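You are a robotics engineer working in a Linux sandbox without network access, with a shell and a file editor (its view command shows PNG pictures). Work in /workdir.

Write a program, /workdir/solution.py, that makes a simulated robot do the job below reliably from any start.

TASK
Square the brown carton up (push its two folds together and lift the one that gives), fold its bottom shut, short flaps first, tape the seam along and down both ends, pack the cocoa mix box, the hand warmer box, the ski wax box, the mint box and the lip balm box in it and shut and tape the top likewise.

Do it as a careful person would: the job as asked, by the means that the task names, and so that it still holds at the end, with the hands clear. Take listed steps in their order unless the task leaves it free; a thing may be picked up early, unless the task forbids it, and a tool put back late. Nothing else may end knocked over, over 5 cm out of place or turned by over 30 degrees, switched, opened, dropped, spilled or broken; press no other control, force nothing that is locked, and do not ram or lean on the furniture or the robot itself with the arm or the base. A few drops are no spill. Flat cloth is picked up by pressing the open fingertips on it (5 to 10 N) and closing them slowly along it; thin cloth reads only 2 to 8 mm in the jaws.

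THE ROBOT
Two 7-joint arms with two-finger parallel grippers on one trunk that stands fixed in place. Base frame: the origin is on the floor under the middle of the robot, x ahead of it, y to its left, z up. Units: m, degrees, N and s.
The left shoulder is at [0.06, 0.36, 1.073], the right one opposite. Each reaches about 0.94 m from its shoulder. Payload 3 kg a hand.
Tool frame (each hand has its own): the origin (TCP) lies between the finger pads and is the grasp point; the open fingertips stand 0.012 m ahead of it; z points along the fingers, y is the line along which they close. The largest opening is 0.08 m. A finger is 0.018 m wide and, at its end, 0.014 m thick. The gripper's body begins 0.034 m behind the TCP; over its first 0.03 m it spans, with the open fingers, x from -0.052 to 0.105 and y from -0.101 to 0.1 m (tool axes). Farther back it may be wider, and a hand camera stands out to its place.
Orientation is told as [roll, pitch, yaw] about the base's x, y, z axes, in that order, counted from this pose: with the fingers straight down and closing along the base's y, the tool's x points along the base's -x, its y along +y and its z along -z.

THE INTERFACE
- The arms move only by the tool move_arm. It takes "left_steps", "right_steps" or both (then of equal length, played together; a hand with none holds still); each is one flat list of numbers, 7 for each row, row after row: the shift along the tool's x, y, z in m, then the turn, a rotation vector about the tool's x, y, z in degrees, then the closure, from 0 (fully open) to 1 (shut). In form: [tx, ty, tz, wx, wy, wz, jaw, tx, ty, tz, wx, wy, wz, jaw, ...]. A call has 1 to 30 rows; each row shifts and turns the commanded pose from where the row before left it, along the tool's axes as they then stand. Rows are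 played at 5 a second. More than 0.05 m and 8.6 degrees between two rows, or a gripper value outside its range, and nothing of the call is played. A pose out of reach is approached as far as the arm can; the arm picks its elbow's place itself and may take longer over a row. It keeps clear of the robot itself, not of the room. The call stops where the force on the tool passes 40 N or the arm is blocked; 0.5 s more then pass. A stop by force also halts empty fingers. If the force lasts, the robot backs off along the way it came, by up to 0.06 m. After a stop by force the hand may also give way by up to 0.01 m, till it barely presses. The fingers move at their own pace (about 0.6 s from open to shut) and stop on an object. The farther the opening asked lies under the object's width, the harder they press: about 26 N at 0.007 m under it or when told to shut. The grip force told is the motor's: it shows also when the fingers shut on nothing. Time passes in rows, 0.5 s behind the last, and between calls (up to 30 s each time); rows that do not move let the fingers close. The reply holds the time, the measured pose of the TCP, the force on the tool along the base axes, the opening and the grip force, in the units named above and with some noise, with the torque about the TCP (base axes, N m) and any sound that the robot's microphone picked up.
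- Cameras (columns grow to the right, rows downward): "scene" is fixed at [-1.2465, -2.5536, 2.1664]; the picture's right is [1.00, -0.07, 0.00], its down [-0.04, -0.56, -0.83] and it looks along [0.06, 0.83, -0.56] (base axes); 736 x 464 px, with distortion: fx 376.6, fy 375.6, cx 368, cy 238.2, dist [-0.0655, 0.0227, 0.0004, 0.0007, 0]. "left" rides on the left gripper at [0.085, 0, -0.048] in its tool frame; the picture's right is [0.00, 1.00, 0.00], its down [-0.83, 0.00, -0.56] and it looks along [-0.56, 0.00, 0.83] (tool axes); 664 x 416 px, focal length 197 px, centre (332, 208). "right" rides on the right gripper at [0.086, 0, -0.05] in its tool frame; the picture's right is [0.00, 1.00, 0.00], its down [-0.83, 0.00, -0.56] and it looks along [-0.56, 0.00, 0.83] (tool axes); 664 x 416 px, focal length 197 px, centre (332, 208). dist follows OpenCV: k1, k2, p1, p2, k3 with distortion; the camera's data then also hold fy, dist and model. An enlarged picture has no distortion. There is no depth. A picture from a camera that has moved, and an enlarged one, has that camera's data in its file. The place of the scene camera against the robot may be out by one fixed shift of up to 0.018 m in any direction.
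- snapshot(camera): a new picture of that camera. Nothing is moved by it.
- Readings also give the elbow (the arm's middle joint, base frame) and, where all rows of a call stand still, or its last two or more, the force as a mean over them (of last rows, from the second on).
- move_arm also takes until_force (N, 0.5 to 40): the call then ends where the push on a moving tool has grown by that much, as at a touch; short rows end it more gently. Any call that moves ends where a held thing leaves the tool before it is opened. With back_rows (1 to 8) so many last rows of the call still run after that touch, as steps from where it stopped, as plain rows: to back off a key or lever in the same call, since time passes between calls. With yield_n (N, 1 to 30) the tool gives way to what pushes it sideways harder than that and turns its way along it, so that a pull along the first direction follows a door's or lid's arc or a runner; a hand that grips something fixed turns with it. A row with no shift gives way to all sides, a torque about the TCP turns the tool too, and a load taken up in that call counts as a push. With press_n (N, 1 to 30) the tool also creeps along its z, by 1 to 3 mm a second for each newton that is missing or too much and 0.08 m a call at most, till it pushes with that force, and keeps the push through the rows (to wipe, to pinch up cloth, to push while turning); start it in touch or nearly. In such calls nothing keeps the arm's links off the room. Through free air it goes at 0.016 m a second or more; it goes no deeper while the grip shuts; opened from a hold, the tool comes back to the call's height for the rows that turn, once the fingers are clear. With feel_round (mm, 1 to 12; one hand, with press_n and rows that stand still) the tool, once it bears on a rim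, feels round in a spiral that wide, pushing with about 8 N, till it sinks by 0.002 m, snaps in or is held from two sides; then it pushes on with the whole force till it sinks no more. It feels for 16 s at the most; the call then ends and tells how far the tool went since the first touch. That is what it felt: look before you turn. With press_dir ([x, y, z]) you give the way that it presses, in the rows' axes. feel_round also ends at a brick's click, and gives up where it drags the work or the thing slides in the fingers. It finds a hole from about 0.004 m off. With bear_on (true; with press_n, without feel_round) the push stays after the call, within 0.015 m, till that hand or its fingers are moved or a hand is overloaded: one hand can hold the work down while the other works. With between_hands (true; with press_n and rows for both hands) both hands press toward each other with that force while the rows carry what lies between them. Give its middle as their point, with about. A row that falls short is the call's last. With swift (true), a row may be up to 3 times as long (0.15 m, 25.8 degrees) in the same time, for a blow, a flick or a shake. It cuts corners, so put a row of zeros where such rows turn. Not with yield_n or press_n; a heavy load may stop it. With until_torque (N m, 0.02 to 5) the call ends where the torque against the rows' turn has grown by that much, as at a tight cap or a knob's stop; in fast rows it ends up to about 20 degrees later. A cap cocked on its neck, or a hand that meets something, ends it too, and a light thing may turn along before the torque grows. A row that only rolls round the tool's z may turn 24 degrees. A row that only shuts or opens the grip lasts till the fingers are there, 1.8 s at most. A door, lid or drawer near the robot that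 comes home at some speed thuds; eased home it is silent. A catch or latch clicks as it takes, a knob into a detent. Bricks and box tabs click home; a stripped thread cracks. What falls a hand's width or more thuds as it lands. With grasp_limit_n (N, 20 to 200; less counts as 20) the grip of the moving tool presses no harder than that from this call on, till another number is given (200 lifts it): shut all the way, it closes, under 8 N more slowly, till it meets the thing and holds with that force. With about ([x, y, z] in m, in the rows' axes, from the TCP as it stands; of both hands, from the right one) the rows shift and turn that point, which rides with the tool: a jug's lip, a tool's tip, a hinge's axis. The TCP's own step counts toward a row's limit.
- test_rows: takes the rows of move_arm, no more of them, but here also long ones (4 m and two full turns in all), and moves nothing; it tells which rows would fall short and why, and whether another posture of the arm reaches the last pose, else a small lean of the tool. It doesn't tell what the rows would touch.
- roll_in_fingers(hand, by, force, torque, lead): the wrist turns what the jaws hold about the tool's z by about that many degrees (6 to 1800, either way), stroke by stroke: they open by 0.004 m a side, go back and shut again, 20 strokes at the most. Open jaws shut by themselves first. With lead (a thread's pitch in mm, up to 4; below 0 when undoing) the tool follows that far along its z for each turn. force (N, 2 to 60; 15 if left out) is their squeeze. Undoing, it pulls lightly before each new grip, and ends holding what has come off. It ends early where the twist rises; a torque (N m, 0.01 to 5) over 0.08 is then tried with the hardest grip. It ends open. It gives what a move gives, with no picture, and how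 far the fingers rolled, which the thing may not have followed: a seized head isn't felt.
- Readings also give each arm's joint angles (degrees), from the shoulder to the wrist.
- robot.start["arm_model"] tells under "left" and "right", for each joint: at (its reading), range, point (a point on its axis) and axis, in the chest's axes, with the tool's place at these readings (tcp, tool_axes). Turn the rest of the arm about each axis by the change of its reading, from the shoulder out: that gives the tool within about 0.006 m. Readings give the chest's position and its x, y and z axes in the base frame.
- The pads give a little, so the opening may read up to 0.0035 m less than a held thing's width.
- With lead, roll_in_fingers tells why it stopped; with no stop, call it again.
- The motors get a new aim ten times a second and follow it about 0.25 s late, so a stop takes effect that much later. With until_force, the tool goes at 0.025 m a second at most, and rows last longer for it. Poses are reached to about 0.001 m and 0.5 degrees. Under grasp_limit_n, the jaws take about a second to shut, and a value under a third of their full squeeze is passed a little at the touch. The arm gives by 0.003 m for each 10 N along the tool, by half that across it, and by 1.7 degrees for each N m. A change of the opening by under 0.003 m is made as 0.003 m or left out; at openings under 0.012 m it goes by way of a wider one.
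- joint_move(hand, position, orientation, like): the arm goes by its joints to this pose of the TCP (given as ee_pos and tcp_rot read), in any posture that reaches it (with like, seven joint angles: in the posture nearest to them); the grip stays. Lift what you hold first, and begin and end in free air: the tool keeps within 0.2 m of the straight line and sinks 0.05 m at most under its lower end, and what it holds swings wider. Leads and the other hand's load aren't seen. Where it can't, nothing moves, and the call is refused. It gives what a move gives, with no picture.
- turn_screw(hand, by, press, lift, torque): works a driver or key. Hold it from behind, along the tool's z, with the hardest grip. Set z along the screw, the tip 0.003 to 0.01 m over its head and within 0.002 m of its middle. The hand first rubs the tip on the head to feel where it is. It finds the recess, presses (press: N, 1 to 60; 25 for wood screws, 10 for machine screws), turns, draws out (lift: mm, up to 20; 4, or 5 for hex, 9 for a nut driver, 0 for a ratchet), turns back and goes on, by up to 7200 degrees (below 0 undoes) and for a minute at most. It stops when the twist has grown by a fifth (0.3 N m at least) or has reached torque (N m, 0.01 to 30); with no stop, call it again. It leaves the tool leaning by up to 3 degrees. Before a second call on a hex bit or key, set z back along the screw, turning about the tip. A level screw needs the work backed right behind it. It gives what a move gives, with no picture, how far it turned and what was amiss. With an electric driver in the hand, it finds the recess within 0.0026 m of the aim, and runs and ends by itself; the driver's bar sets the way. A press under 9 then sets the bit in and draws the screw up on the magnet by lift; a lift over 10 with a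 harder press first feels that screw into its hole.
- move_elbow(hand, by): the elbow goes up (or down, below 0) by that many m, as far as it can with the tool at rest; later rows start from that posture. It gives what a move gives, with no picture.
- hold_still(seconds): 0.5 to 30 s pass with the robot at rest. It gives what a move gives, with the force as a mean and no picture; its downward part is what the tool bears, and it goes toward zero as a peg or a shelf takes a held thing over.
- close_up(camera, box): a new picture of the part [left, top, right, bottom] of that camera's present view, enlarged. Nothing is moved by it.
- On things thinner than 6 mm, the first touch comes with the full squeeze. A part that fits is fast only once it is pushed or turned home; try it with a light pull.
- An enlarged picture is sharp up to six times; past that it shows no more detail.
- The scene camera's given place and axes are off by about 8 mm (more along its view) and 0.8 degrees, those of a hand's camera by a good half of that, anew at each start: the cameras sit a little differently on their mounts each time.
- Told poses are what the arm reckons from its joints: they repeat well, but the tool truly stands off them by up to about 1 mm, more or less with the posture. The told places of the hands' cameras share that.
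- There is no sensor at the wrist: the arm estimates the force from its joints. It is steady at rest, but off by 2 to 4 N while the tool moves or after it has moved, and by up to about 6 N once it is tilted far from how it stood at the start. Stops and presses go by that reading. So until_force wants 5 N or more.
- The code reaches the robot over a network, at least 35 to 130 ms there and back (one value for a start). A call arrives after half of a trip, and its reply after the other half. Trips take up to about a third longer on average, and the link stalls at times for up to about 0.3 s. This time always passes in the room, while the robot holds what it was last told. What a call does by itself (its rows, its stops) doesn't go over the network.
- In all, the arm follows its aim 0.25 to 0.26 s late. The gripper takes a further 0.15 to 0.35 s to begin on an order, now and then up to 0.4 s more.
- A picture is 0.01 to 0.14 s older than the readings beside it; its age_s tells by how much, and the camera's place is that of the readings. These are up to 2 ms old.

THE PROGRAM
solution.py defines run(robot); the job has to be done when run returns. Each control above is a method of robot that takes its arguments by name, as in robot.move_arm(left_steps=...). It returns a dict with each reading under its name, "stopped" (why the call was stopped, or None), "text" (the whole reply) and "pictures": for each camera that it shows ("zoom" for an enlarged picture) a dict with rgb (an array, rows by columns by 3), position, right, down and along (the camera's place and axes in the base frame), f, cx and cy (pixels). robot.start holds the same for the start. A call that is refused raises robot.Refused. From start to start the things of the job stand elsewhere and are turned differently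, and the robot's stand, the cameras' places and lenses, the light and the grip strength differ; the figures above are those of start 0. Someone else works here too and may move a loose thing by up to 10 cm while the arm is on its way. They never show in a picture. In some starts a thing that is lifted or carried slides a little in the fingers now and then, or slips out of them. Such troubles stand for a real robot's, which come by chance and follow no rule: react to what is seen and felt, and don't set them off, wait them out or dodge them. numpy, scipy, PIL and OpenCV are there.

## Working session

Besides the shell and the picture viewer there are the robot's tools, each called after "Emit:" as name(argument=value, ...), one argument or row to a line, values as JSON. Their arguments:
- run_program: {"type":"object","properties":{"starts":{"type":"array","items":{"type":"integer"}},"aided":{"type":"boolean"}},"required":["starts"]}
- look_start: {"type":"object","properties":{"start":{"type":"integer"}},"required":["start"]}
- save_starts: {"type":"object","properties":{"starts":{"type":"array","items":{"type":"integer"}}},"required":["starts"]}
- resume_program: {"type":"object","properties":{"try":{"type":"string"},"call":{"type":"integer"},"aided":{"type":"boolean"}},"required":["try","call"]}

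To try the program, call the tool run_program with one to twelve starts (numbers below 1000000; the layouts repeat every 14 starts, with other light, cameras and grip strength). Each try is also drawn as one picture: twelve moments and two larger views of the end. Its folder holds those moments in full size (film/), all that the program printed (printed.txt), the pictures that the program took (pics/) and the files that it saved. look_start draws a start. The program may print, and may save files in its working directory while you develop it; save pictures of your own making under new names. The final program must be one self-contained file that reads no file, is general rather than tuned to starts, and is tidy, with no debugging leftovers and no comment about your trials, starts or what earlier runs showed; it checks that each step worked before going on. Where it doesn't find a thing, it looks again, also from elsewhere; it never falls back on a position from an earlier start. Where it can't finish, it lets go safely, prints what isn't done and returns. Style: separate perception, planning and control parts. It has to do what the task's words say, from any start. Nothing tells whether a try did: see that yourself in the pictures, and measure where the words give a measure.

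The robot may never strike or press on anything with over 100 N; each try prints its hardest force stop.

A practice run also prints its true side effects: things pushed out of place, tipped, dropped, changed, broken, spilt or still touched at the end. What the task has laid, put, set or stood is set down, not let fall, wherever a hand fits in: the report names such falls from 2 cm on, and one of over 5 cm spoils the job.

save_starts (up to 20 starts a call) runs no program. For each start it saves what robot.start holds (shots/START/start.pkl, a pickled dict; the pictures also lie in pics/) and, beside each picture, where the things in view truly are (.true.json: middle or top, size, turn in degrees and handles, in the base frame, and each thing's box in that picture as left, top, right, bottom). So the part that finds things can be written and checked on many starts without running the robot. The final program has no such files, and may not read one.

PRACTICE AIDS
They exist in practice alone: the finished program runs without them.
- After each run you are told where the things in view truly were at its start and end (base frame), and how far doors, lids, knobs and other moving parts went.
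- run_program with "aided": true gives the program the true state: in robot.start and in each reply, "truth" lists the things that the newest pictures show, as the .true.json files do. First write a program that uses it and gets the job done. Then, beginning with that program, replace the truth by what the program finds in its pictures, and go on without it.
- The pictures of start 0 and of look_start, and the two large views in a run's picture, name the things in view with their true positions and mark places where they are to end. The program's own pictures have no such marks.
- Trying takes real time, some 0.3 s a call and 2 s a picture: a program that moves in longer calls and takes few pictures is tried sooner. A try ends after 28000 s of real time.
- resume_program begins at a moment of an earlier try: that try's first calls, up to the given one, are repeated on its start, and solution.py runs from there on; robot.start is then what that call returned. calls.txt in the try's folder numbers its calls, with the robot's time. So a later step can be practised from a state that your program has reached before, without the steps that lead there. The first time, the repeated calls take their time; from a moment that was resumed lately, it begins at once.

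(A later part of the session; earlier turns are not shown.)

```bash
cd /workdir; cat src/4_planning.py src/5_control.py
```

```text
# ======================================================================================
# Planning: paths are lists of hand poses, by hand
# ======================================================================================

SHOULDER = np.array([0.06, 0.36, 1.073])
WORK_PLACE = (0.66, -0.06)  # where both arms can work on the carton
WORK_YAW = -15.0
WORK_AREA = ((0.555, 0.92), (-0.5, 0.42))  # x and y within which boxes may be laid
SPREAD = -68.0  # about where the long flaps stay once they have been spread

SEAM_END = INNER_LENGTH / 2 + CARD
TAPE_DOWN = 0.058  # how far the tape runs down the end walls
FAR_SLOPE, NEAR_SLOPE = 103.0, 27.0  # of the gun on these walls
GUN_READY = (0.1, 0.09, 90.0, -0.25)  # the key at which the gun comes and goes

# Two stacks of boxes, askew so that the fingers find room: middle and yaw in the carton.
FAR_STACK, NEAR_STACK = (0.043, -0.008, 27.0), (-0.046, 0.013, 207.0)
STACKS = dict(zip(GOODS, (FAR_STACK, FAR_STACK, NEAR_STACK, NEAR_STACK, NEAR_STACK)))
PICK_PLAY, RELEASE_PLAY = 0.022, 0.008  # of the jaws round a box
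GRASP_DEPTH = 0.004  # of the TCP under a box's top


def placed(frame, paths):
    return {hand: [frame @ pose for pose in path] for hand, path in paths.items()}


def part(paths, start, stop=None):
    return {hand: path[start:stop] for hand, path in paths.items()}


def work_pose(table):
    return level(*WORK_PLACE, table, WORK_YAW)


# ---- Reach and ways through free air ----

def wrist_twist(hand, orientation):
    """The twist of an orientation, within the turn that this hand's last joint has."""
    return nearest(swing_and_twist(orientation)[1], -45 * SIDE[hand])


def in_reach(hand, pose):
    fingers = pose.R[:, 2]
    arm = pose.p - 0.207 * fingers - SHOULDER * (1, SIDE[hand], 1)
    along = arm @ fingers
    stretch = np.hypot(along, np.linalg.norm(arm - along * fingers) - 0.088)
    last_joint = SIDE[hand] * (wrist_twist(hand, pose.R) - bearing(arm))
    outward = fingers @ unit(arm * (1, 1, 0))  # the wrist cannot bend far up close to the robot
    return outward < stretch < 0.712 and -203 < last_joint < 112


def transit(scene, starts, twists, goals, load=None):
    """Up, across and down again, as low as is safe. A load is given in the tool frame."""
    ends = {hand: (swing_and_twist(starts[hand].R)[0], swing_and_twist(goal.R)[0],
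                   twists[hand], wrist_twist(hand, goal.R)) for hand, goal in goals.items()}
    count = 1 + int(max(max(starts[hand].apart(goals[hand])[0] / 0.035,
                            np.hypot(np.linalg.norm(s1 - s0), t1 - t0) / 7)
                        for hand, (s0, s1, t0, t1) in ends.items()))
    blocks = scene.blocks(without=[load.name] if load else [])
    carried = [block.surface(0.02) for block in load.blocks()] if load else []
    paths = {}
    for hand, (s0, s1, t0, t1) in ends.items():
        start, goal = starts[hand], goals[hand]
        gap = start.gap if goal.gap is None else goal.gap
        way = [Pose(start.p + k * (goal.p - start.p),
                    turn(s0 + k * (s1 - s0)) @ tool(t0 + k * (t1 - t0)), gap)
               for k in np.linspace(0, 1, count + 1)]
        clouds = [np.vstack([hand_points(pose), *(pose @ c for c in carried)]) for pose in way]
        for floor in scene.table + np.arange(0.075, 0.3, 0.025):
            lifts = [max(floor - cloud[:, 2].min(), 0) * Z for cloud in clouds]
            if clearance(np.vstack([c + up for c, up in zip(clouds, lifts)]), blocks) > 0.025:
                break
        way = [pose + up for pose, up in zip(way, lifts)]
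        paths[hand] = [way[0].with_gap(None), *way[1:], goal]
    return paths


def parked(hand, table):
    return Pose((0.56, WORK_PLACE[1] + 0.34 * SIDE[hand], table + 0.34), tool(), FULL_GAP)


def carton_viewpoints(carton):
    """Both hands above the carton, one to each side of it."""
    frame = level(*carton.pose.p, WORK_YAW / 2)
    return {hand: frame @ Pose((-0.07, 0.17 * side, 0.35), tool(0, -4, -12 * side), FULL_GAP)
            for hand, side in SIDE.items()}


def viewpoint_over(point, height):
    """The nearer hand, and a pose from which it looks down on a point."""
    hand = "left" if point[1] > WORK_PLACE[1] else "right"
    return hand, Pose((np.clip(point[0], 0.55, 0.74), point[1], height), tool(), FULL_GAP)


# ---- Squaring the carton up and turning it over ----

def squaring_start(carton):
    """The fingers come down beside both folds; the right ones then push the carton home."""
    left = Pose((0, 0.198, 0.014), tool(-90), 0.04)
    right = Pose((0, -0.203, 0.015), turn(20 * X) @ tool(-90), 0.04)
    return placed(carton.pose, {"left": [left + 0.08 * Z, left, left],
                                "right": [right + 0.08 * Z, right, right + 0.03 * Y]})


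def squaring(carton, left, right):
    """From the hands' poses at the folds: lift the right fold and fold past square; then
    ease back to square; then leave."""
    left, right = carton.pose.inverse() @ left, carton.pose.inverse() @ right
    hinge = np.array([0, left.p[1] - 0.234, 0.003])

    def folds(opening, lift, left_tilt, right_tilt, play, shift):
        at_left = hinge + 0.222 * (Y * cos(lift) + Z * sin(lift)) + shift * Y
        at_right = hinge + 0.151 * (Z * sin(opening - lift) - Y * cos(opening - lift)) + shift * Y
        across = unit(at_left - at_right)
        return (Pose(at_left + play * across, turn(-left_tilt * X)),
                Pose(at_right + (0.003 - play) * across, turn(right_tilt * X)))

    def follow(keys):
        keys = np.array(keys)
        steps = [folds(*(a + (b - a) * k / 4)) for a, b in zip(keys, keys[1:]) for k in range(1, 5)]
        return {"left": [fold @ hold_left for fold, _ in steps],
                "right": [fold @ hold_right for _, fold in steps]}

    hold_left = folds(2, 0, 0, 20, 0, 0)[0].inverse() @ left.with_gap(None)
    hold_right = folds(2, 0, 0, 20, 0.003, 0)[1].inverse() @ right.with_gap(None)
    over = follow([(2, 0, 0, 20, 0, 0), (2, 0, 0, 20, -0.005, 0), (15, 0, 0, 20, -0.006, 0),
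                   (30, 0, 0, 20, -0.006, 0), (50, 0, 0, 15, -0.004, 0), (70, 14, 15, 20, 0, 0),
                   (90, 25, 28, 22, 0, 0), (120, 40, 35, 25, 0, 0), (133, 48, 42, 32, 0, 0)])
    back = follow([(133, 48, 42, 32, 0, 0), (133, 48, 42, 32, 0, 0.06), (120, 52, 32, 36, 0, 0.06),
                   (105, 58, 14, 42, 0, 0.06), (92, 66, 0, 48, 0, 0.06), (84, 74, 0, 54, 0, 0.06)])
    left, right = back["left"][-1], back["right"][-1]
    back["left"] += [left] * 8
    back["right"] += [right + -0.002 * k * Y for k in range(1, 9)]
    leave = {"left": [left + 0.04 * Y, left + 0.08 * Y],
             "right": [right + (0, -0.04, 0.02), right + (0, -0.07, 0.12)]}
    squared = Carton(carton.pose + carton.pose.R @ Y * (hinge[1] - 0.0155), "lying")
    return [placed(carton.pose, paths) for paths in (over, back, leave)], squared


def wall_grip(frame, spot, roll, slant, reach):
    """Both hands' fingertips on the long walls, each at reach from the carton's middle."""
    up = turn(roll * Y) @ Z
    poses = {}
    for hand, side in SIDE.items():
        fingers = -side * Y * cos(slant) - up * sin(slant)
        back = up * cos(slant) - side * Y * sin(slant)
        axes = np.column_stack([back, np.cross(fingers, back), fingers])
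        out = reach + TIP * cos(slant) + FINGER_HALF * sin(slant)
        poses[hand] = frame @ Pose(np.add(spot, side * out * Y), axes, 0.06)
    return poses


def turning_over(carton, table):
    """Grip the carton by its long walls, tip it a quarter turn away from the robot and set
    it down at the work place. Gives the stages with their step lengths, and the result."""
    flaps, bottom_shut = carton.flaps, carton.flaps.max() > 45
    if carton.stance == "standing":
        result = Carton(work_pose(table) @ Pose(0.015 * X), "lying", 0, flaps)
        spot, roll, slants = (-0.035, 0, 0.012), -45, (8, 8)
    else:
        result = Carton(work_pose(table), "standing", 0, np.roll(flaps, 4))
        spot, roll, slants = (((-0.033, 0, 0.04), -85, (8, 15)) if bottom_shut
                              else ((0, 0, 0.055), -85, (5, 8)))
    touch = INNER_WIDTH / 2 + CARD
    squeeze = touch - 0.0095
    start, end = carton.middle, result.middle
    raised, over = (pose + (table + 0.19 - pose.p[2]) * Z for pose in (start, end))
    leaning = 0.1 * abs(sin(carton.skew))  # walls that lean are set straight by the grip
    end = end @ Pose(0.001 * Z, turn(90 * Y))

    def grips(frames, reach, shares):
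        poses = [wall_grip(frame, spot, roll, np.interp(share, (0, 1), slants), reach)
                 for frame, share in zip(frames, shares)]
        return {hand: [pose[hand] for pose in poses] for hand in SIDE}

    shares = np.linspace(0, 1, 11)
    swing = [raised.toward(over, k) @ Pose(R=turn(90 * k * Y)) for k in shares]
    stages = [(grips([start + 0.03 * Z], touch + leaning + 0.045, [0]), 0.02),
              (grips([start], touch + leaning + 0.012, [0]), 0.012),
              (grips([start], touch, [0]), 0.004),
              (grips([start], squeeze, [0]), 0.002),
              (grips(swing, squeeze, shares), 0.015),
              (grips([end], squeeze, [1]), 0.008),
              (grips([end], touch + 0.02, [1]), 0.004),
              (grips([end + 0.05 * Z], touch + 0.07, [1]), 0.02)]
    return stages, result


# ---- Folding the flaps of the upper end ----

def long_hinge(side):
    return np.array([0, side * (INNER_WIDTH + CARD) / 2, LONG_HINGE]), -side * Y


def short_hinge(side):
    return np.array([side * (INNER_LENGTH + CARD) / 2, 0, SHORT_HINGE]), -side * X


def on_flap(hinge, angle, radius, orientation, gap, face=1, finger=0):
    """The pose in which the fingers (or just one, by its side) bear on a flap at a radius
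    from its hinge: on its outer face, or with face -1 on its inner one."""
    point, inward = hinge
    along = Z * cos(angle) + inward * sin(angle)
    normal = face * (Z * sin(angle) - inward * cos(angle))
    points = finger_points(gap)
    if finger:
        points = points[points[:, 1] * finger > 0]
    tip = points[points[:, 2] > TIP - 1e-4].mean(axis=0)
    points = (points - tip) @ orientation.T
    sunk = (points[radius + points @ along < FLAP] @ normal).min()
    return Pose(point + radius * along + (CARD / 2 - sunk) * normal - orientation @ tip,
                orientation, gap)


def spreading(carton):
    """Each hand straddles a long flap and bends it outward, to make room for the hands."""
    keys = [(0, 30, 0.055), (-15, 30, 0.055), (-30, 30, 0.055), (-45, 25, 0.052), (-60, 20, 0.05),
            (-75, 10, 0.045), (-90, 0, 0.04), (-105, 0, 0.04), (-120, 0, 0.04), (-130, 0, 0.04)]
    paths = {}
    for (hand, side), now in zip(SIDE.items(), carton.flaps[LONG_FLAPS]):
        def at(angle, lean, radius):
            return on_flap(long_hinge(side), angle, radius, tool(roll=-side * lean), FULL_GAP,
                           face=-1, finger=-side)
        way = [at(*key) for key in keys]
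        entry = way[0] + -side * (0.008 + FLAP * sin(max(now, 0))) * Y
        paths[hand] = [entry + (0, 0.02 * side, 0.08), entry + 0.05 * Z, entry, *way,
                       way[-1] + 0.12 * Z]
    return placed(carton.middle, paths)


def folding_short(carton):
    """The left hand folds the near short flap and the right hand the far one."""
    keys = [(0, 0.055), (15, 0.055), (30, 0.055), (45, 0.052), (60, 0.048), (75, 0.04),
            (90, 0.036), (108, 0.036)]
    paths = {}
    for hand, end, pitch, now in (("left", -1, 30, carton.flaps[NEAR]),
                                  ("right", 1, 0, carton.flaps[FAR])):
        way = [on_flap(short_hinge(end), angle, radius, tool(pitch=pitch), 0.02)
               for angle, radius in keys]
        entry = way[0] + end * (0.012 - FLAP * sin(min(now, 0))) * X
        paths[hand] = [entry + 0.07 * Z, entry, *way, way[-1] + 0.1 * Z]
    return placed(carton.middle, paths)


def holding_short(carton):
    """The right hand's open fingers hold both short flaps down: over, down, and away."""
    down = Pose((0, -0.02, SHORT_HINGE + CARD / 2 + TIP - 0.004),
                turn(8 * X) @ tool(90), FULL_GAP)
    way = [down + 0.075 * Z, down, down + (0, -0.01, 0.085), down + (0, -0.15, 0.1)]
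    return placed(carton.middle, {"right": way})


def folding_long(carton, hand):
    """Shut fingers come under a spread long flap, fold it and press it down; then away."""
    side = SIDE[hand]
    keys = np.array([(-90, 48, 0.064), (-60, 55, 0.06), (-15, 55, 0.06), (45, 55, 0.049),
                     (75, 60, 0.044), (100, 60, 0.042)])
    first = np.clip(carton.flaps[LEFT if side > 0 else RIGHT] - 8, -88, -15)
    way = [on_flap(long_hinge(side), angle, np.interp(angle, keys[:, 0], keys[:, 2]),
                   tool(roll=-side * np.interp(angle, keys[:, 0], keys[:, 1])), 0.0)
           for angle in np.linspace(first, 100, 14)]
    entry = way[0] + 0.035 * side * Y
    path = [entry + (0, 0.02 * side, 0.07), entry, *way, way[-1] + (0, 0.04 * side, 0.06)]
    return placed(carton.middle, {hand: path})


def holding_seam(carton):
    """The left hand's two fingers shut both long flaps at the seam's near end."""
    top = np.array([-0.075, 0, LONG_HINGE + CARD / 2 + TIP * cos(40) + FINGER_HALF * sin(40)])
    keys = ((0.1, 0.08), (0.045, 0.08), (0.03, 0.07), (0.015, 0.06), (0.005, 0.055),
            (-0.008, 0.055))
    way = [Pose(top + height * Z, tool(pitch=40), gap) for height, gap in keys]
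    return placed(carton.middle, {"left": way})


def holding_beside_seam(carton):
    """From there the left hand goes over to holding the carton beside the seam; then away."""
    start = carton.middle.inverse() @ holding_seam(carton)["left"][-1]
    down = on_flap(long_hinge(1), 90, 0.022, tool(roll=-55), 0.0)
    way = [start + (-0.01, 0, 0.05), (start + (0, 0.12, 0.06)).with_gap(0.0),
           down + (0, 0.05, 0.04), down + 0.015 * Z, down + -0.006 * Z, down + (0, 0.03, 0.08)]
    return placed(carton.middle, {"left": way})


# ---- Taping ----

def gun_grasp(gun):
    """On the handle, just behind the roll, on which the hand's body comes to rest."""
    return gun.pose @ Pose((-0.178, HANDLE.pose.p[1], -0.012), tool(pitch=10), 0.048)


def gun_at(carton, along, height, slope, aside=0.0):
    """The gun's pose for a key: its roller's place along the seam and over it, its slope.

    The roller lays tape while the gun stands at 10 to 125 degrees to a face; at about 135
    the blade cuts.
    """
    return carton.middle @ Pose((along, aside, LONG_HINGE + CARD / 2 + height),
                                turn(slope * Y) @ turn(90 * X))


def to_far_wall():
    return [(SEAM_END + 0.035, 0.08, FAR_SLOPE), (SEAM_END + 0.035, -TAPE_DOWN, FAR_SLOPE),
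            (SEAM_END + ROLLER_RADIUS + 0.008, -TAPE_DOWN, FAR_SLOPE)]


def over_far_edge(along):
    """From where the roller presses on the far wall, up and on to just over the seam."""
    edge = SEAM_END - 0.004
    arc = [(edge + (along - edge) * cos(angle), 0.014 * sin(angle) - 0.002, FAR_SLOPE)
           for angle in (0, 20, 45, 70)]
    return [*arc, (SEAM_END - 0.012, 0.013, 95), (SEAM_END - 0.02, 0.019, 85)]


def along_seam(height):
    """At the height at which the roller presses: the far half, and the near half with the
    way over the edge to just before the near wall."""
    arc = [(0.002 - SEAM_END - 0.014 * sin(angle), (height + 0.002) * cos(angle) - 0.002,
            48 - angle / 6) for angle in (0, 25, 50, 75)]
    return ([(SEAM_END - 0.05, height, 75), (SEAM_END - 0.09, height, 75)],
            [(0.06 - SEAM_END, height, 65), (0.01 - SEAM_END, height, 52), *arc,
             (-SEAM_END - ROLLER_RADIUS - 0.007, -0.012, NEAR_SLOPE)])


def down_near_wall(along):
    """From where the roller presses on the near wall: down, the cut, and away."""
    return ([(along, -TAPE_DOWN, NEAR_SLOPE)], [(along, -TAPE_DOWN, 53)],
            [(-SEAM_END - 0.045, -TAPE_DOWN, 53), (-SEAM_END - 0.045, 0.07, 53), (0, 0.07, 75)])


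# ---- Packing ----

def slot(scene, name):
    """Where the middle of a box's underside is to go; x points to the nearer end wall."""
    x, y, yaw = STACKS[name]
    floor = scene.carton.pose @ level(x, y, 2 * CARD - 0.001, yaw)
    stack = [box for box in scene.packed.values() if STACKS[box.name] == STACKS[name]]
    if not stack:
        return floor
    return Pose(stack[-1].pose @ (stack[-1].size[2] / 2 * Z), floor.R)


def setting_down(scene, held):
    """The best pose in which to let go of a box held at a pose in the tool frame, with how
    far it would then still be above its slot.

    The hand is wider than the carton and stops at its rim. A box that has to go deeper is
    therefore tilted, so that one end touches down, and settles about that edge.
    """
    target = slot(scene, held.name)
    length, width, height = held.size
    panels = scene.carton.blocks()
    walls = panels[:4] + [panels[4 + number] for number in SHORT_FLAPS]
    others = [b for box in scene.packed.values() for b in box.blocks()]
    other_stack = [b for b in others if b.distance(target.p[None] - 0.002 * Z)[0] > 0.012]
    skin = held.blocks()[0].surface(0.012)
    options = []
    for pitch in (10, 5, 15, 0, 20):
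        box = Pose(R=tool(pitch=pitch)) @ held.pose
        end = -1 if box.R[2, 0] > 0 else 1
        edge = box @ (end * length / 2, 0, -height / 2)
        pose = target @ Pose(end * length / 2 * X - edge, tool(pitch=pitch), width + RELEASE_PLAY)
        if clearance(pose @ skin, walls + other_stack) < 0.001:
            continue
        cloud = hand_points(pose)
        for short in np.arange(-0.002, 0.045, 0.002):
            way = np.vstack([cloud + (short + up) * Z for up in (0, 0.025, 0.05)])
            if clearance(way, walls + others) > 0.004:
                tilt = np.degrees(np.arcsin(abs(box.R[2, 0])))
                options.append((short + tilt * 4e-5, pose + short * Z, short))
                break
    if not options:
        raise Trouble(f"there is no way to lower the {held.name} into the carton")
    return min(options, key=lambda option: option[0])[1:]


def useful_grips(scene, name):
    """Poses of the hand on a box in which it can be set down in its slot, best first."""
    length, width, height = GOODS[name][1]
    choices = [(0, -lean) for lean in (0, -10, 10, -20)]
    choices += [(length / 2 - 0.016, -lean) for lean in (0, 10, 18, 25, 31, 37)]
    ranked = []
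    for offset, pitch in choices:
        grip = Pose((offset, 0, height / 2 - GRASP_DEPTH), tool(pitch=pitch), width + PICK_PLAY)
        try:
            short = setting_down(scene, Box(name, grip.inverse()))[1]
        except Trouble:
            continue
        if short < 0.012:
            ranked.append((short + 5e-5 * abs(pitch) + 0.02 * offset, grip))
    return [grip for _, grip in sorted(ranked, key=lambda entry: entry[0])]


def is_free(scene, box, hand, pose, blocks, margin):
    """Whether a hand can come straight down to a pose at a box, and stays over the work."""
    if not all(in_reach(hand, pose + up * Z) for up in (0, 0.16)):
        return False
    cloud = hand_points(pose)
    farthest = max(WORK_AREA[0][1], box.blocks()[0].corners()[:, 0].max() + 0.015)
    return (cloud[:, 2].min() > scene.table + 0.002
            and (cloud[:, 0] - 0.25 * (cloud[:, 2] - scene.table)).max() < farthest
            and all(clearance(cloud + up * Z, blocks) > margin for up in (0, 0.03, 0.06, 0.1)))


def hand_for(box):
    return "left" if box.pose.p[1] > WORK_PLACE[1] else "right"


def grasping(scene, box, grips, margin=0.004):
    """The best free grasp of a box, as the hand's pose and the box turned to suit it."""
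    blocks = scene.blocks(without=[box.name])
    for grip, half_turn in product(grips, (0, 180)):
        pose = box.pose @ level(yaw=half_turn)
        if is_free(scene, box, hand_for(box), pose @ grip, blocks, margin):
            return pose @ grip, replace(box, pose=pose)
    return None


# ---- Sliding a box to where it is out of the way and can be grasped ----

def fingers_on(scene, box, goal, blocks):
    """A hand's poses with its fingertips on a box, where that lies and at a goal."""
    length, width, height = box.size
    for pitch, yaw in product((0, 15, 30, 40), (90, 270, 60, 120, 240, 300, 0, 180, 30, 150, 210, 330)):
        span = min(length / max(abs(sin(yaw)), 1e-3), width / max(abs(cos(yaw)), 1e-3))
        grip = Pose((height / 2 + TIP * cos(pitch) + FINGER_HALF * sin(pitch)) * Z,
                    tool(yaw, pitch), max(span - 0.048, 0.0))
        grip += np.multiply(grip.p - grip @ (FINGER_HALF * (pitch > 0), 0, TIP), (1, 1, 0))
        way = [box.pose.toward(goal, share) @ grip for share in (0, 0.5, 1)]
        twists = [wrist_twist(hand_for(box), pose.R) for pose in way]
        if np.ptp(twists) < 100 and all(is_free(scene, box, hand_for(box), pose, blocks, 0.008)
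                                        for pose in way):
            return way[0], way[-1]
    return None


def sliding(scene, box, is_good):
    """The shortest free slide of a box to a place that is good, or None."""
    blocks = scene.blocks(without=[box.name])
    skin = Block(Pose(), box.size).surface(0.012)
    room = min(clearance(box.pose @ skin, blocks) - 0.001, 0.008)
    shifts = np.arange(-0.24, 0.25, 0.02)
    moves = sorted(product(shifts, shifts, (0, 30, -30, 60, -60, 90)),
                   key=lambda move: np.hypot(move[0], move[1]) + 0.0008 * abs(move[2]))
    (near, far), (right, left) = WORK_AREA
    for x, y, yaw in moves:
        goal = (box.pose @ level(yaw=yaw)) + (x, y, 0)
        points = goal @ skin
        (x0, y0, _), (x1, y1, _) = points.min(axis=0), points.max(axis=0)
        if x0 < near or x1 > far or y0 < right or y1 > left or clearance(points, blocks) < 0.012:
            continue
        way = [box.pose.toward(goal, share) @ skin for share in np.linspace(0, 1, 12)]
        if clearance(np.vstack(way), blocks) > room and is_good(replace(box, pose=goal)):
            poses = fingers_on(scene, box, goal, blocks)
            if poses:
                return poses
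    return None


def packing_scene(scene, name):
    """The scene as it will be when a box's turn to be packed has come."""
    carton = Carton(work_pose(scene.table), "standing").bent([4, 5, 6, 7], 90)
    future = Scene(scene.table, carton.bent(LONG_FLAPS, SPREAD), scene.gun, dict(scene.loose))
    for earlier in list(GOODS)[:list(GOODS).index(name)]:
        box = future.loose.pop(earlier)
        future.packed[earlier] = replace(box, pose=slot(future, earlier) + box.size[2] / 2 * Z)
    return future


def needed_room(scene):
    """Points just over the table that the hands and the carton will pass through."""
    fingers = [hand_points(pose) for path in squaring_start(scene.carton).values()
               for pose in path[1:]]
    footprint = Block(work_pose(scene.table), (0.3, 0.2, 0.02)).surface(0.015)
    points = np.vstack([*fingers, footprint])
    return points[points[:, 2] < scene.table + 0.06]


# ======================================================================================
# Control
# ======================================================================================

class Slipped(Trouble):
    """A held thing has left the fingers."""


class Arms:
    """Plays paths of hand poses on the robot and keeps its latest readings."""

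    MAX_ROWS = 30

    def __init__(self, robot):
        self.robot = robot
        self.reading = dict(robot.start)
        self.aim = {hand: self.pose(hand) for hand in SIDE}  # the commanded poses
        self.heard = ""

    def pose(self, hand):
        angles = Rotation.from_euler("xyz", self.reading[hand + "_tcp_rot"], degrees=True)
        return Pose(self.reading[hand + "_ee_pos"], angles.as_matrix() @ DOWN,
                    min(self.reading[hand + "_grip_width"], FULL_GAP))

    def twist(self, hand):
        """The hand's twist, counted through whole turns as its last joint has made them."""
        last_joint = self.reading[hand + "_joint angles"][6]
        return nearest(swing_and_twist(self.pose(hand).R)[1], SIDE[hand] * last_joint)

    def force(self, hand):
        return np.array(self.reading[hand + "_force"])

    def resync(self, hand):
        self.aim[hand] = self.pose(hand).with_gap(self.aim[hand].gap)

    def note(self, reply):
        self.reading.update(reply)
        self.heard += "".join(line for line in reply["text"].splitlines() if "heard" in line)
        return reply

    def wait(self, seconds):
        self.note(self.robot.hold_still(seconds=seconds))

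    def move(self, paths, step=0.008, swing=5.0, **options):
        """Follows paths in rows of at most this step and swing. Tells if a touch ended it,
        where until_force asks for one; any other stop is a Trouble."""
        rows, aims = self._rows(paths, step, swing)
        for first in range(0, len(aims), self.MAX_ROWS):
            last = min(first + self.MAX_ROWS, len(aims))
            steps = {hand + "_steps": np.ravel(rows[hand][first:last]).tolist() for hand in paths}
            reply = self.note(self.robot.move_arm(**steps, **options))
            self.aim.update(aims[last - 1])
            short = [hand for hand in paths if f"{hand} hand out of reach" in reply["text"]]
            missed = [hand for hand in short if self.pose(hand).apart(self.aim[hand])[0] > 0.012]
            for hand in SIDE if reply["stopped"] else short:  # a stop eases both hands off
                self.resync(hand)
            if reply["stopped"]:
                if "as much as was asked" in reply["stopped"]:
                    return True
                raise Trouble(reply["stopped"])
            if missed:
                raise Trouble(f"the {missed[0]} arm cannot reach a pose")
        return False

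    def grip(self, hand, gap, **options):
        self.move({hand: [self.aim[hand].with_gap(gap)]}, **options)

    def press(self, hand, direction, force, most, step=0.002):
        """Feels forward, from at least two steps off, until the hand pushes with a force
        or has gone as far as it may. Gives how far it went."""
        start, pushes = self.aim[hand], []
        for gone in np.arange(step, most + step / 2, step):
            self.move({hand: [start + gone * direction] * 4})  # still rows give a mean force
            pushes.append(-self.force(hand) @ direction)
            if len(pushes) > 2 and pushes[-1] - np.mean(pushes[:2]) > force:
                break
        return gone

    def _rows(self, paths, step, swing):
        """The rows for move_arm by hand, and the commanded poses after each row."""
        rows, aims = {hand: [] for hand in paths}, []
        now = {hand: self.aim[hand] for hand in paths}
        for leg in zip(*paths.values()):
            starts, goals = now, dict(zip(paths, leg))
            count = max(np.divide(starts[hand].apart(goal), (step, swing)).max()
                        for hand, goal in goals.items())
            count = max(int(np.ceil(count - 1e-6)), 1)
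            for share in np.arange(1, count + 1) / count:
                after = {hand: starts[hand].toward(goal, share) for hand, goal in goals.items()}
                for hand, pose in after.items():
                    change = now[hand].inverse() @ pose
                    rows[hand].append([*change.p, *turn_vector(change.R), 1 - pose.gap / FULL_GAP])
                aims.append(after)
                now = after
        return rows, aims
```

```bash
cd /workdir; cat src/6_job.py
```

```text
# ======================================================================================
# The job
# ======================================================================================

class Job:
    """The steps of the work. Each looks first, acts, and checks what came of it."""

    def __init__(self, robot):
        self.arms, self.eyes = Arms(robot), Eyes(robot)
        self.scene = None
        self.held = None  # a hand, and the thing that it holds with its pose in the tool frame
        self.gun_home = None

    def steps(self):
        def shutting(end):
            return [(f"fold the short {end} flaps", self.fold_short),
                    (f"fold the long {end} flaps", self.fold_long),
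                    (f"tape the {end}", self.tape)]

        return [("find the things", self.survey),
                ("make room for the carton", self.make_room),
                ("square the carton up", self.square),
                ("stand the carton bottom up", self.turn_over),
                ("spread the long bottom flaps", self.spread),
                *shutting("bottom"),
                ("tip the carton on its end", self.turn_over),
                ("stand the carton upright", self.turn_over),
                ("spread the long top flaps", self.spread),
                *[(f"pack the {name}", lambda name=name: self.pack(name)) for name in GOODS],
                *shutting("top")]

    # ---- Getting about ----

    def travel(self, goals):
        for hand in goals:
            self.arms.resync(hand)
        load = self.held[1] if self.held and self.held[0] in goals else None
        twists = {hand: self.arms.twist(hand) for hand in goals}
        self.arms.move(transit(self.scene, self.arms.aim, twists, goals, load), 0.036, 8)

    def park(self, *hands):
        self.travel({hand: parked(hand, self.scene.table) for hand in hands})

    def approach(self, plan, update):
        """Brings hands to the start of a plan, and looks from there. Plans anew for as long
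        as that shows the work to lie elsewhere. Gives the rest of the paths."""
        paths = plan()
        for _ in range(5):
            self.travel({hand: path[0] for hand, path in paths.items()})
            update(self.eyes.look(*paths))
            paths = plan()
            if all(np.less(self.arms.aim[hand].apart(path[0]), (0.015, 8)).all()
                   for hand, path in paths.items()):
                self.arms.move(part(paths, 0, 1))
                return part(paths, 1)
        raise Trouble("the work does not stay where it is seen")

    def approach_carton(self, plan):
        def update(views):
            if not is_there(self.scene.carton, views):
                self.see_carton()

        return self.approach(lambda: plan(self.scene.carton), update)

    # ---- Looking ----

    def survey(self):
        """Finds the things, the table's height and the true places of the hands' cameras."""
        arms = self.arms
        height = max(SHOULDER[2], *(arms.pose(hand).p[2] for hand in SIDE))
        arms.move({hand: [arms.aim[hand] + (height - arms.aim[hand].p[2]) * Z,
                          Pose((0.6, WORK_PLACE[1] + 0.24 * side, SHOULDER[2]), tool(), FULL_GAP)]
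                   for hand, side in SIDE.items()}, 0.036, 8)
        views = self.eyes.look(*SIDE)
        self.scene = find_things(views)
        for yaw in (-25, 50, 120):
            self.travel({hand: self.scene.carton.pose @ Pose(
                (0, 0.16 * side, 0.26), tool(-side * yaw, 10), FULL_GAP) for hand, side in SIDE.items()})
            views += self.eyes.look(*SIDE)
        self.scene = find_things(views, self.feel_table())
        self.gun_home = self.scene.gun.pose

    def feel_table(self):
        """The table's height, by a light touch at a free spot near the carton."""
        scene = self.scene
        spots = [Pose((x, y, scene.table + TIP), tool(), 0.0)
                 for x in np.arange(0.58, 0.8, 0.04) for y in np.arange(-0.44, 0.37, 0.04)]
        blocks = scene.blocks()
        spot = max(spots, key=lambda pose: clearance(hand_points(pose), blocks))
        hand = "left" if spot.p[1] > WORK_PLACE[1] else "right"
        self.travel({hand: spot + 0.05 * Z})
        self.arms.move({hand: [spot + 0.015 * Z]})
        if not self.arms.move({hand: [spot + -0.02 * Z]}, 0.003, until_force=6):
            raise Trouble("the table is not felt where it is seen")
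        table = self.arms.pose(hand).p[2] - TIP - 0.0005
        self.arms.move({hand: [spot + 0.05 * Z]}, 0.02)
        return table

    def see_carton(self, bends=()):
        self.travel(carton_viewpoints(self.scene.carton))
        carton = find_carton(self.eyes.look(*SIDE), self.scene.carton, bends)
        if carton is None:
            raise Trouble("the carton is not seen as it should be")
        self.scene.carton = carton
        return carton

    def see_box(self, name, views):
        box = find_box(views, self.scene.loose[name])
        if box is None:
            raise Trouble(f"the {name} is not seen")
        self.scene.loose[name] = box

    def see_gun(self, views):
        gun = find_gun(views, self.scene.gun)
        if gun is None:
            raise Trouble("the tape gun is not seen")
        self.scene.gun = gun

    def see_held(self):
        """Measures how the held thing sits in the fingers. Gives the view."""
        hand, thing = self.held
        views, pose = self.eyes.look(hand), self.arms.pose(hand)
        seen = find_held(views, replace(thing, pose=pose @ thing.pose), pose)
        if seen is None:
            raise Trouble(f"the {thing.name} is not seen in the hand")
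        self.held = hand, replace(seen, pose=pose.inverse() @ seen.pose)
        return views

    # ---- Making room ----

    def make_room(self):
        """Slides boxes that are in the way, or could not be grasped later, to better places."""
        scene = self.scene
        grips = {name: useful_grips(packing_scene(scene, name), name) for name in GOODS}
        for _ in range(12):
            room = needed_room(scene)
            futures = {name: packing_scene(scene, name) for name in GOODS}

            def is_good(box, margin=0.012):
                return (clearance(room, box.blocks()) > margin
                        and grasping(futures[box.name], box, grips[box.name], margin))

            awkward = sorted((box for box in scene.loose.values() if not is_good(box, 0.005)),
                             key=lambda box: -box.pose.p[0])
            if not awkward:
                return
            movable = next((box for box in awkward if sliding(scene, box, is_good)), None)
            if movable is None:
                raise Trouble(f"there is no room for the {awkward[0].name}")
            self.slide(movable.name, is_good)
        raise Trouble("the boxes do not stay out of the way")

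    def slide(self, name, is_good):
        hand = hand_for(self.scene.loose[name])

        def plan():
            poses = sliding(self.scene, self.scene.loose[name], is_good)
            if poses is None:
                raise Trouble(f"the {name} cannot be slid to a better place")
            start, end = poses
            return {hand: [start + 0.07 * Z, start + 0.01 * Z, start + -0.005 * Z,
                           end + -0.005 * Z, end + 0.08 * Z]}

        self.park(*(other for other in SIDE if other != hand))
        paths = self.approach(plan, lambda views: self.see_box(name, views))
        self.arms.move(part(paths, 0, 1), 0.012)
        self.arms.move(part(paths, 1, 2), 0.004)
        self.arms.move(part(paths, 2), 0.01)
        shift = paths[hand][2] @ paths[hand][1].inverse()
        self.scene.loose[name] = Box(name, shift @ self.scene.loose[name].pose)
        self.see_box(name, self.eyes.look(hand))

    # ---- The carton ----

    def square(self):
        arms = self.arms
        paths = self.approach_carton(squaring_start)
        arms.move(part(paths, 0, 1), 0.012)
        if not arms.move({"right": paths["right"][1:]}, 0.02, until_force=8):
            raise Trouble("the carton's folds are not felt")
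        (over, back, leave), squared = squaring(self.scene.carton, arms.aim["left"],
                                                arms.pose("right"))
        arms.move(over, 0.012, 8)
        arms.wait(10)  # card keeps more of a fold that is held for a while
        arms.move(back, 0.012, 8)
        self.scene.carton = squared
        arms.move(leave, 0.012)
        if abs(self.see_carton().skew) > 20:
            raise Trouble("the carton has not stayed square")

    def turn_over(self):
        self.approach_carton(lambda carton: turning_over(carton, self.scene.table)[0][0][0])
        stages, result = turning_over(self.scene.carton, self.scene.table)
        for paths, step in stages[1:]:
            self.arms.move(paths, step)
        self.scene.carton = result
        self.see_carton()

    def spread(self):
        paths = self.approach_carton(spreading)
        self.arms.move(part(paths, 0, -1))
        self.arms.wait(10)
        self.arms.move(part(paths, -1), 0.02)
        self.scene.carton = self.scene.carton.bent(LONG_FLAPS, SPREAD)
        if self.see_carton(LONG_FLAPS).flaps[LONG_FLAPS].max() > -45:
            raise Trouble("the long flaps have not stayed spread")

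    def fold_short(self):
        paths = self.approach_carton(folding_short)
        self.arms.move(part(paths, 0, 1), 0.012)
        self.arms.move(part(paths, 1, -1), 0.006)
        self.arms.wait(12)
        self.arms.move(part(paths, -1), 0.02)
        self.scene.carton = self.scene.carton.bent(SHORT_FLAPS, 60)
        if self.see_carton(SHORT_FLAPS).flaps[SHORT_FLAPS].min() < 40:
            raise Trouble("the short flaps have not stayed folded")

    def fold_long(self):
        """The short flaps are held down until the first long flap lies on them."""
        arms = self.arms
        self.park("left")
        hold = self.approach_carton(holding_short)
        arms.move(part(hold, 0, 1))
        carton = self.scene.carton = self.scene.carton.bent(SHORT_FLAPS, 90)
        folds = {}
        for hand, number in zip(SIDE, LONG_FLAPS):
            folds.update(folding_long(carton, hand))
            self.travel({hand: folds[hand][0]})
            arms.move({hand: folds[hand][1:-1]})
            self.scene.carton = self.scene.carton.bent([number], 90)
            if hand == "left":
                arms.move(part(hold, 1), 0.02)
        arms.wait(10)
        arms.move(part(folds, -1), 0.015)
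        self.scene.carton = self.scene.carton.bent(LONG_FLAPS, 50)
        if self.see_carton(LONG_FLAPS).flaps[LONG_FLAPS].min() < 28:
            raise Trouble("the long flaps have not stayed folded")

    # ---- Taping ----

    def tape(self):
        arms = self.arms
        self.park("right")
        arms.move(self.approach_carton(holding_seam), 0.006)
        self.scene.carton = self.scene.carton.bent(LONG_FLAPS, 90)
        self.travel({"right": carton_viewpoints(self.scene.carton)["right"] + -0.06 * Y})
        carton = find_carton(self.eyes.look(*SIDE), self.scene.carton) or self.scene.carton
        self.scene.carton = carton
        self.take_gun()
        arms.move(part(holding_seam(carton), -1), 0.004)
        whole = self.lay_strip(carton)
        self.put_gun_back()
        if self.see_carton(LONG_FLAPS).flaps[LONG_FLAPS].min() < 82:
            raise Trouble("the tape does not hold the flaps")
        if not whole:
            raise Trouble("the tape has not gone on in one piece")

    def lay_strip(self, carton):
        """Rolls tape up the far wall, along the seam and down the near wall, feeling for
        each of these faces. Tells if it was heard to run in one piece up to the cut."""
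        arms, beside, forward = self.arms, holding_beside_seam(carton), carton.pose.R @ X

        def hand_at(key):
            return gun_at(carton, *key) @ self.held[1].pose.inverse()

        def guide(keys, step):
            arms.heard = ""
            arms.move({"right": [hand_at(key) for key in keys]}, step, 6)
            return arms.heard

        self.travel({"right": hand_at(GUN_READY)})
        keys = to_far_wall()
        guide(keys[:1], 0.03)
        self.see_held()
        guide(keys, 0.012)
        along = keys[-1][0] - arms.press("right", -forward, 2.5, 0.018) - 0.003
        guide([(along, -TAPE_DOWN, FAR_SLOPE), (along, 0.01 - TAPE_DOWN, FAR_SLOPE)], 0.003)
        keys = over_far_edge(along)
        sounds = [guide(keys, 0.005)]
        far_half, near_half = along_seam(keys[-1][1] - arms.press("right", -Z, 6, 0.018, 0.0015))
        sounds.append(guide(far_half, 0.006))
        arms.move(part(beside, 0, 1), 0.01)
        arms.move(part(beside, 1, 4), 0.03, 8)
        arms.move(part(beside, 4, 5), 0.005)
        sounds.append(guide(near_half, 0.007))
        along = near_half[-1][0] + arms.press("right", forward, 3.5, 0.014) + 0.001
        down, cut, away = down_near_wall(along)
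        sounds.append(guide([(along, *near_half[-1][1:]), *down], 0.005))
        guide(cut, 0.012)
        guide(away[:2], 0.012)
        guide([*away[2:], GUN_READY], 0.03)
        arms.move(part(beside, 5), 0.015)
        return all("rip" in sound and "snap" not in sound for sound in sounds)

    def take_gun(self):
        arms = self.arms

        def plan():
            grasp = gun_grasp(self.scene.gun)
            return {"right": [grasp + 0.08 * Z, grasp + 0.016 * Z, grasp + -0.008 * Z]}

        paths = self.approach(plan, self.see_gun)
        arms.move(part(paths, 0, 1), 0.012)
        arms.move(part(paths, 1), 0.001, until_force=10)
        arms.grip("right", 0.0, grasp_limit_n=200)
        if abs(arms.pose("right").gap - HANDLE.size[1]) > 0.006:
            arms.grip("right", FULL_GAP)
            raise Trouble("the tape gun's handle is not in the fingers")
        self.held = "right", Gun(arms.pose("right").inverse() @ self.scene.gun.pose)
        arms.move({"right": [arms.aim["right"] + 0.06 * Z]}, 0.015)

    def put_gun_back(self):
        arms = self.arms
        self.travel({"right": self.gun_home @ self.held[1].pose.inverse() + 0.05 * Z})
        self.see_held()
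        down = self.gun_home @ self.held[1].pose.inverse()
        arms.move({"right": [down + 0.015 * Z]})
        arms.move({"right": [down + -0.01 * Z]}, 0.002, until_force=8)
        arms.grip("right", 0.048)
        self.held, self.scene.gun = None, Gun(self.gun_home)
        arms.move({"right": [arms.aim["right"] + 0.08 * Z]}, 0.015)
        self.see_gun(self.eyes.look("right"))

    # ---- Packing ----

    def pack(self, name):
        arms, scene = self.arms, self.scene
        hand, grips = hand_for(scene.loose[name]), useful_grips(scene, name)
        self.park(*(other for other in SIDE if other != hand))
        if grasping(scene, scene.loose[name], grips) is None:
            self.slide(name, lambda box: grasping(scene, box, grips, 0.012))

        def plan_grasp():
            found = grasping(scene, scene.loose[name], grips)
            if found is None:
                raise Trouble(f"the {name} cannot be grasped where it lies")
            grasp, scene.loose[name] = found
            return {hand: [grasp + 0.07 * Z, grasp]}

        arms.move(self.approach(plan_grasp, lambda views: self.see_box(name, views)), 0.01)
        arms.grip(hand, 0.0, grasp_limit_n=20)
        box = scene.loose[name]
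        if abs(arms.pose(hand).gap - box.size[1]) > 0.005:
            arms.grip(hand, FULL_GAP)
            raise Trouble(f"the {name} is not in the fingers")
        self.held = hand, Box(name, arms.pose(hand).inverse() @ box.pose)
        arms.move({hand: [arms.aim[hand] + 0.05 * Z]}, 0.012)

        def plan_release():
            release = setting_down(scene, self.held[1])[0].with_gap(0.0)
            return {hand: [release + 0.14 * Z, release + 0.03 * Z, release]}

        def update(views):
            self.see_held()
            if not is_there(scene.carton, views):
                scene.carton = find_carton(views, scene.carton) or scene.carton

        paths = self.approach(plan_release, update)
        arms.move(part(paths, 0, 1), 0.012)
        arms.move(part(paths, 1), 0.004)
        arms.grip(hand, box.size[1] + RELEASE_PLAY)
        self.held = None
        del scene.loose[name]
        box = Box(name, slot(scene, name) + box.size[2] / 2 * Z)
        arms.move({hand: [arms.aim[hand] + 0.13 * Z]}, 0.015)
        seen = find_packed(self.eyes.look(hand), box, scene)
        if seen is None:
            raise Trouble(f"the {name} does not lie well in the carton")
        scene.packed[name] = seen


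def run(robot):
    job = Job(robot)
    steps = job.steps()
    for index, (what, step) in enumerate(steps):
        try:
            step()
        except Trouble as trouble:
            print(f"Could not {what}: {trouble}.")
            print("Not done: " + "; ".join(what for what, _ in steps[index:]) + ".")
            return
    job.park(*SIDE)
```

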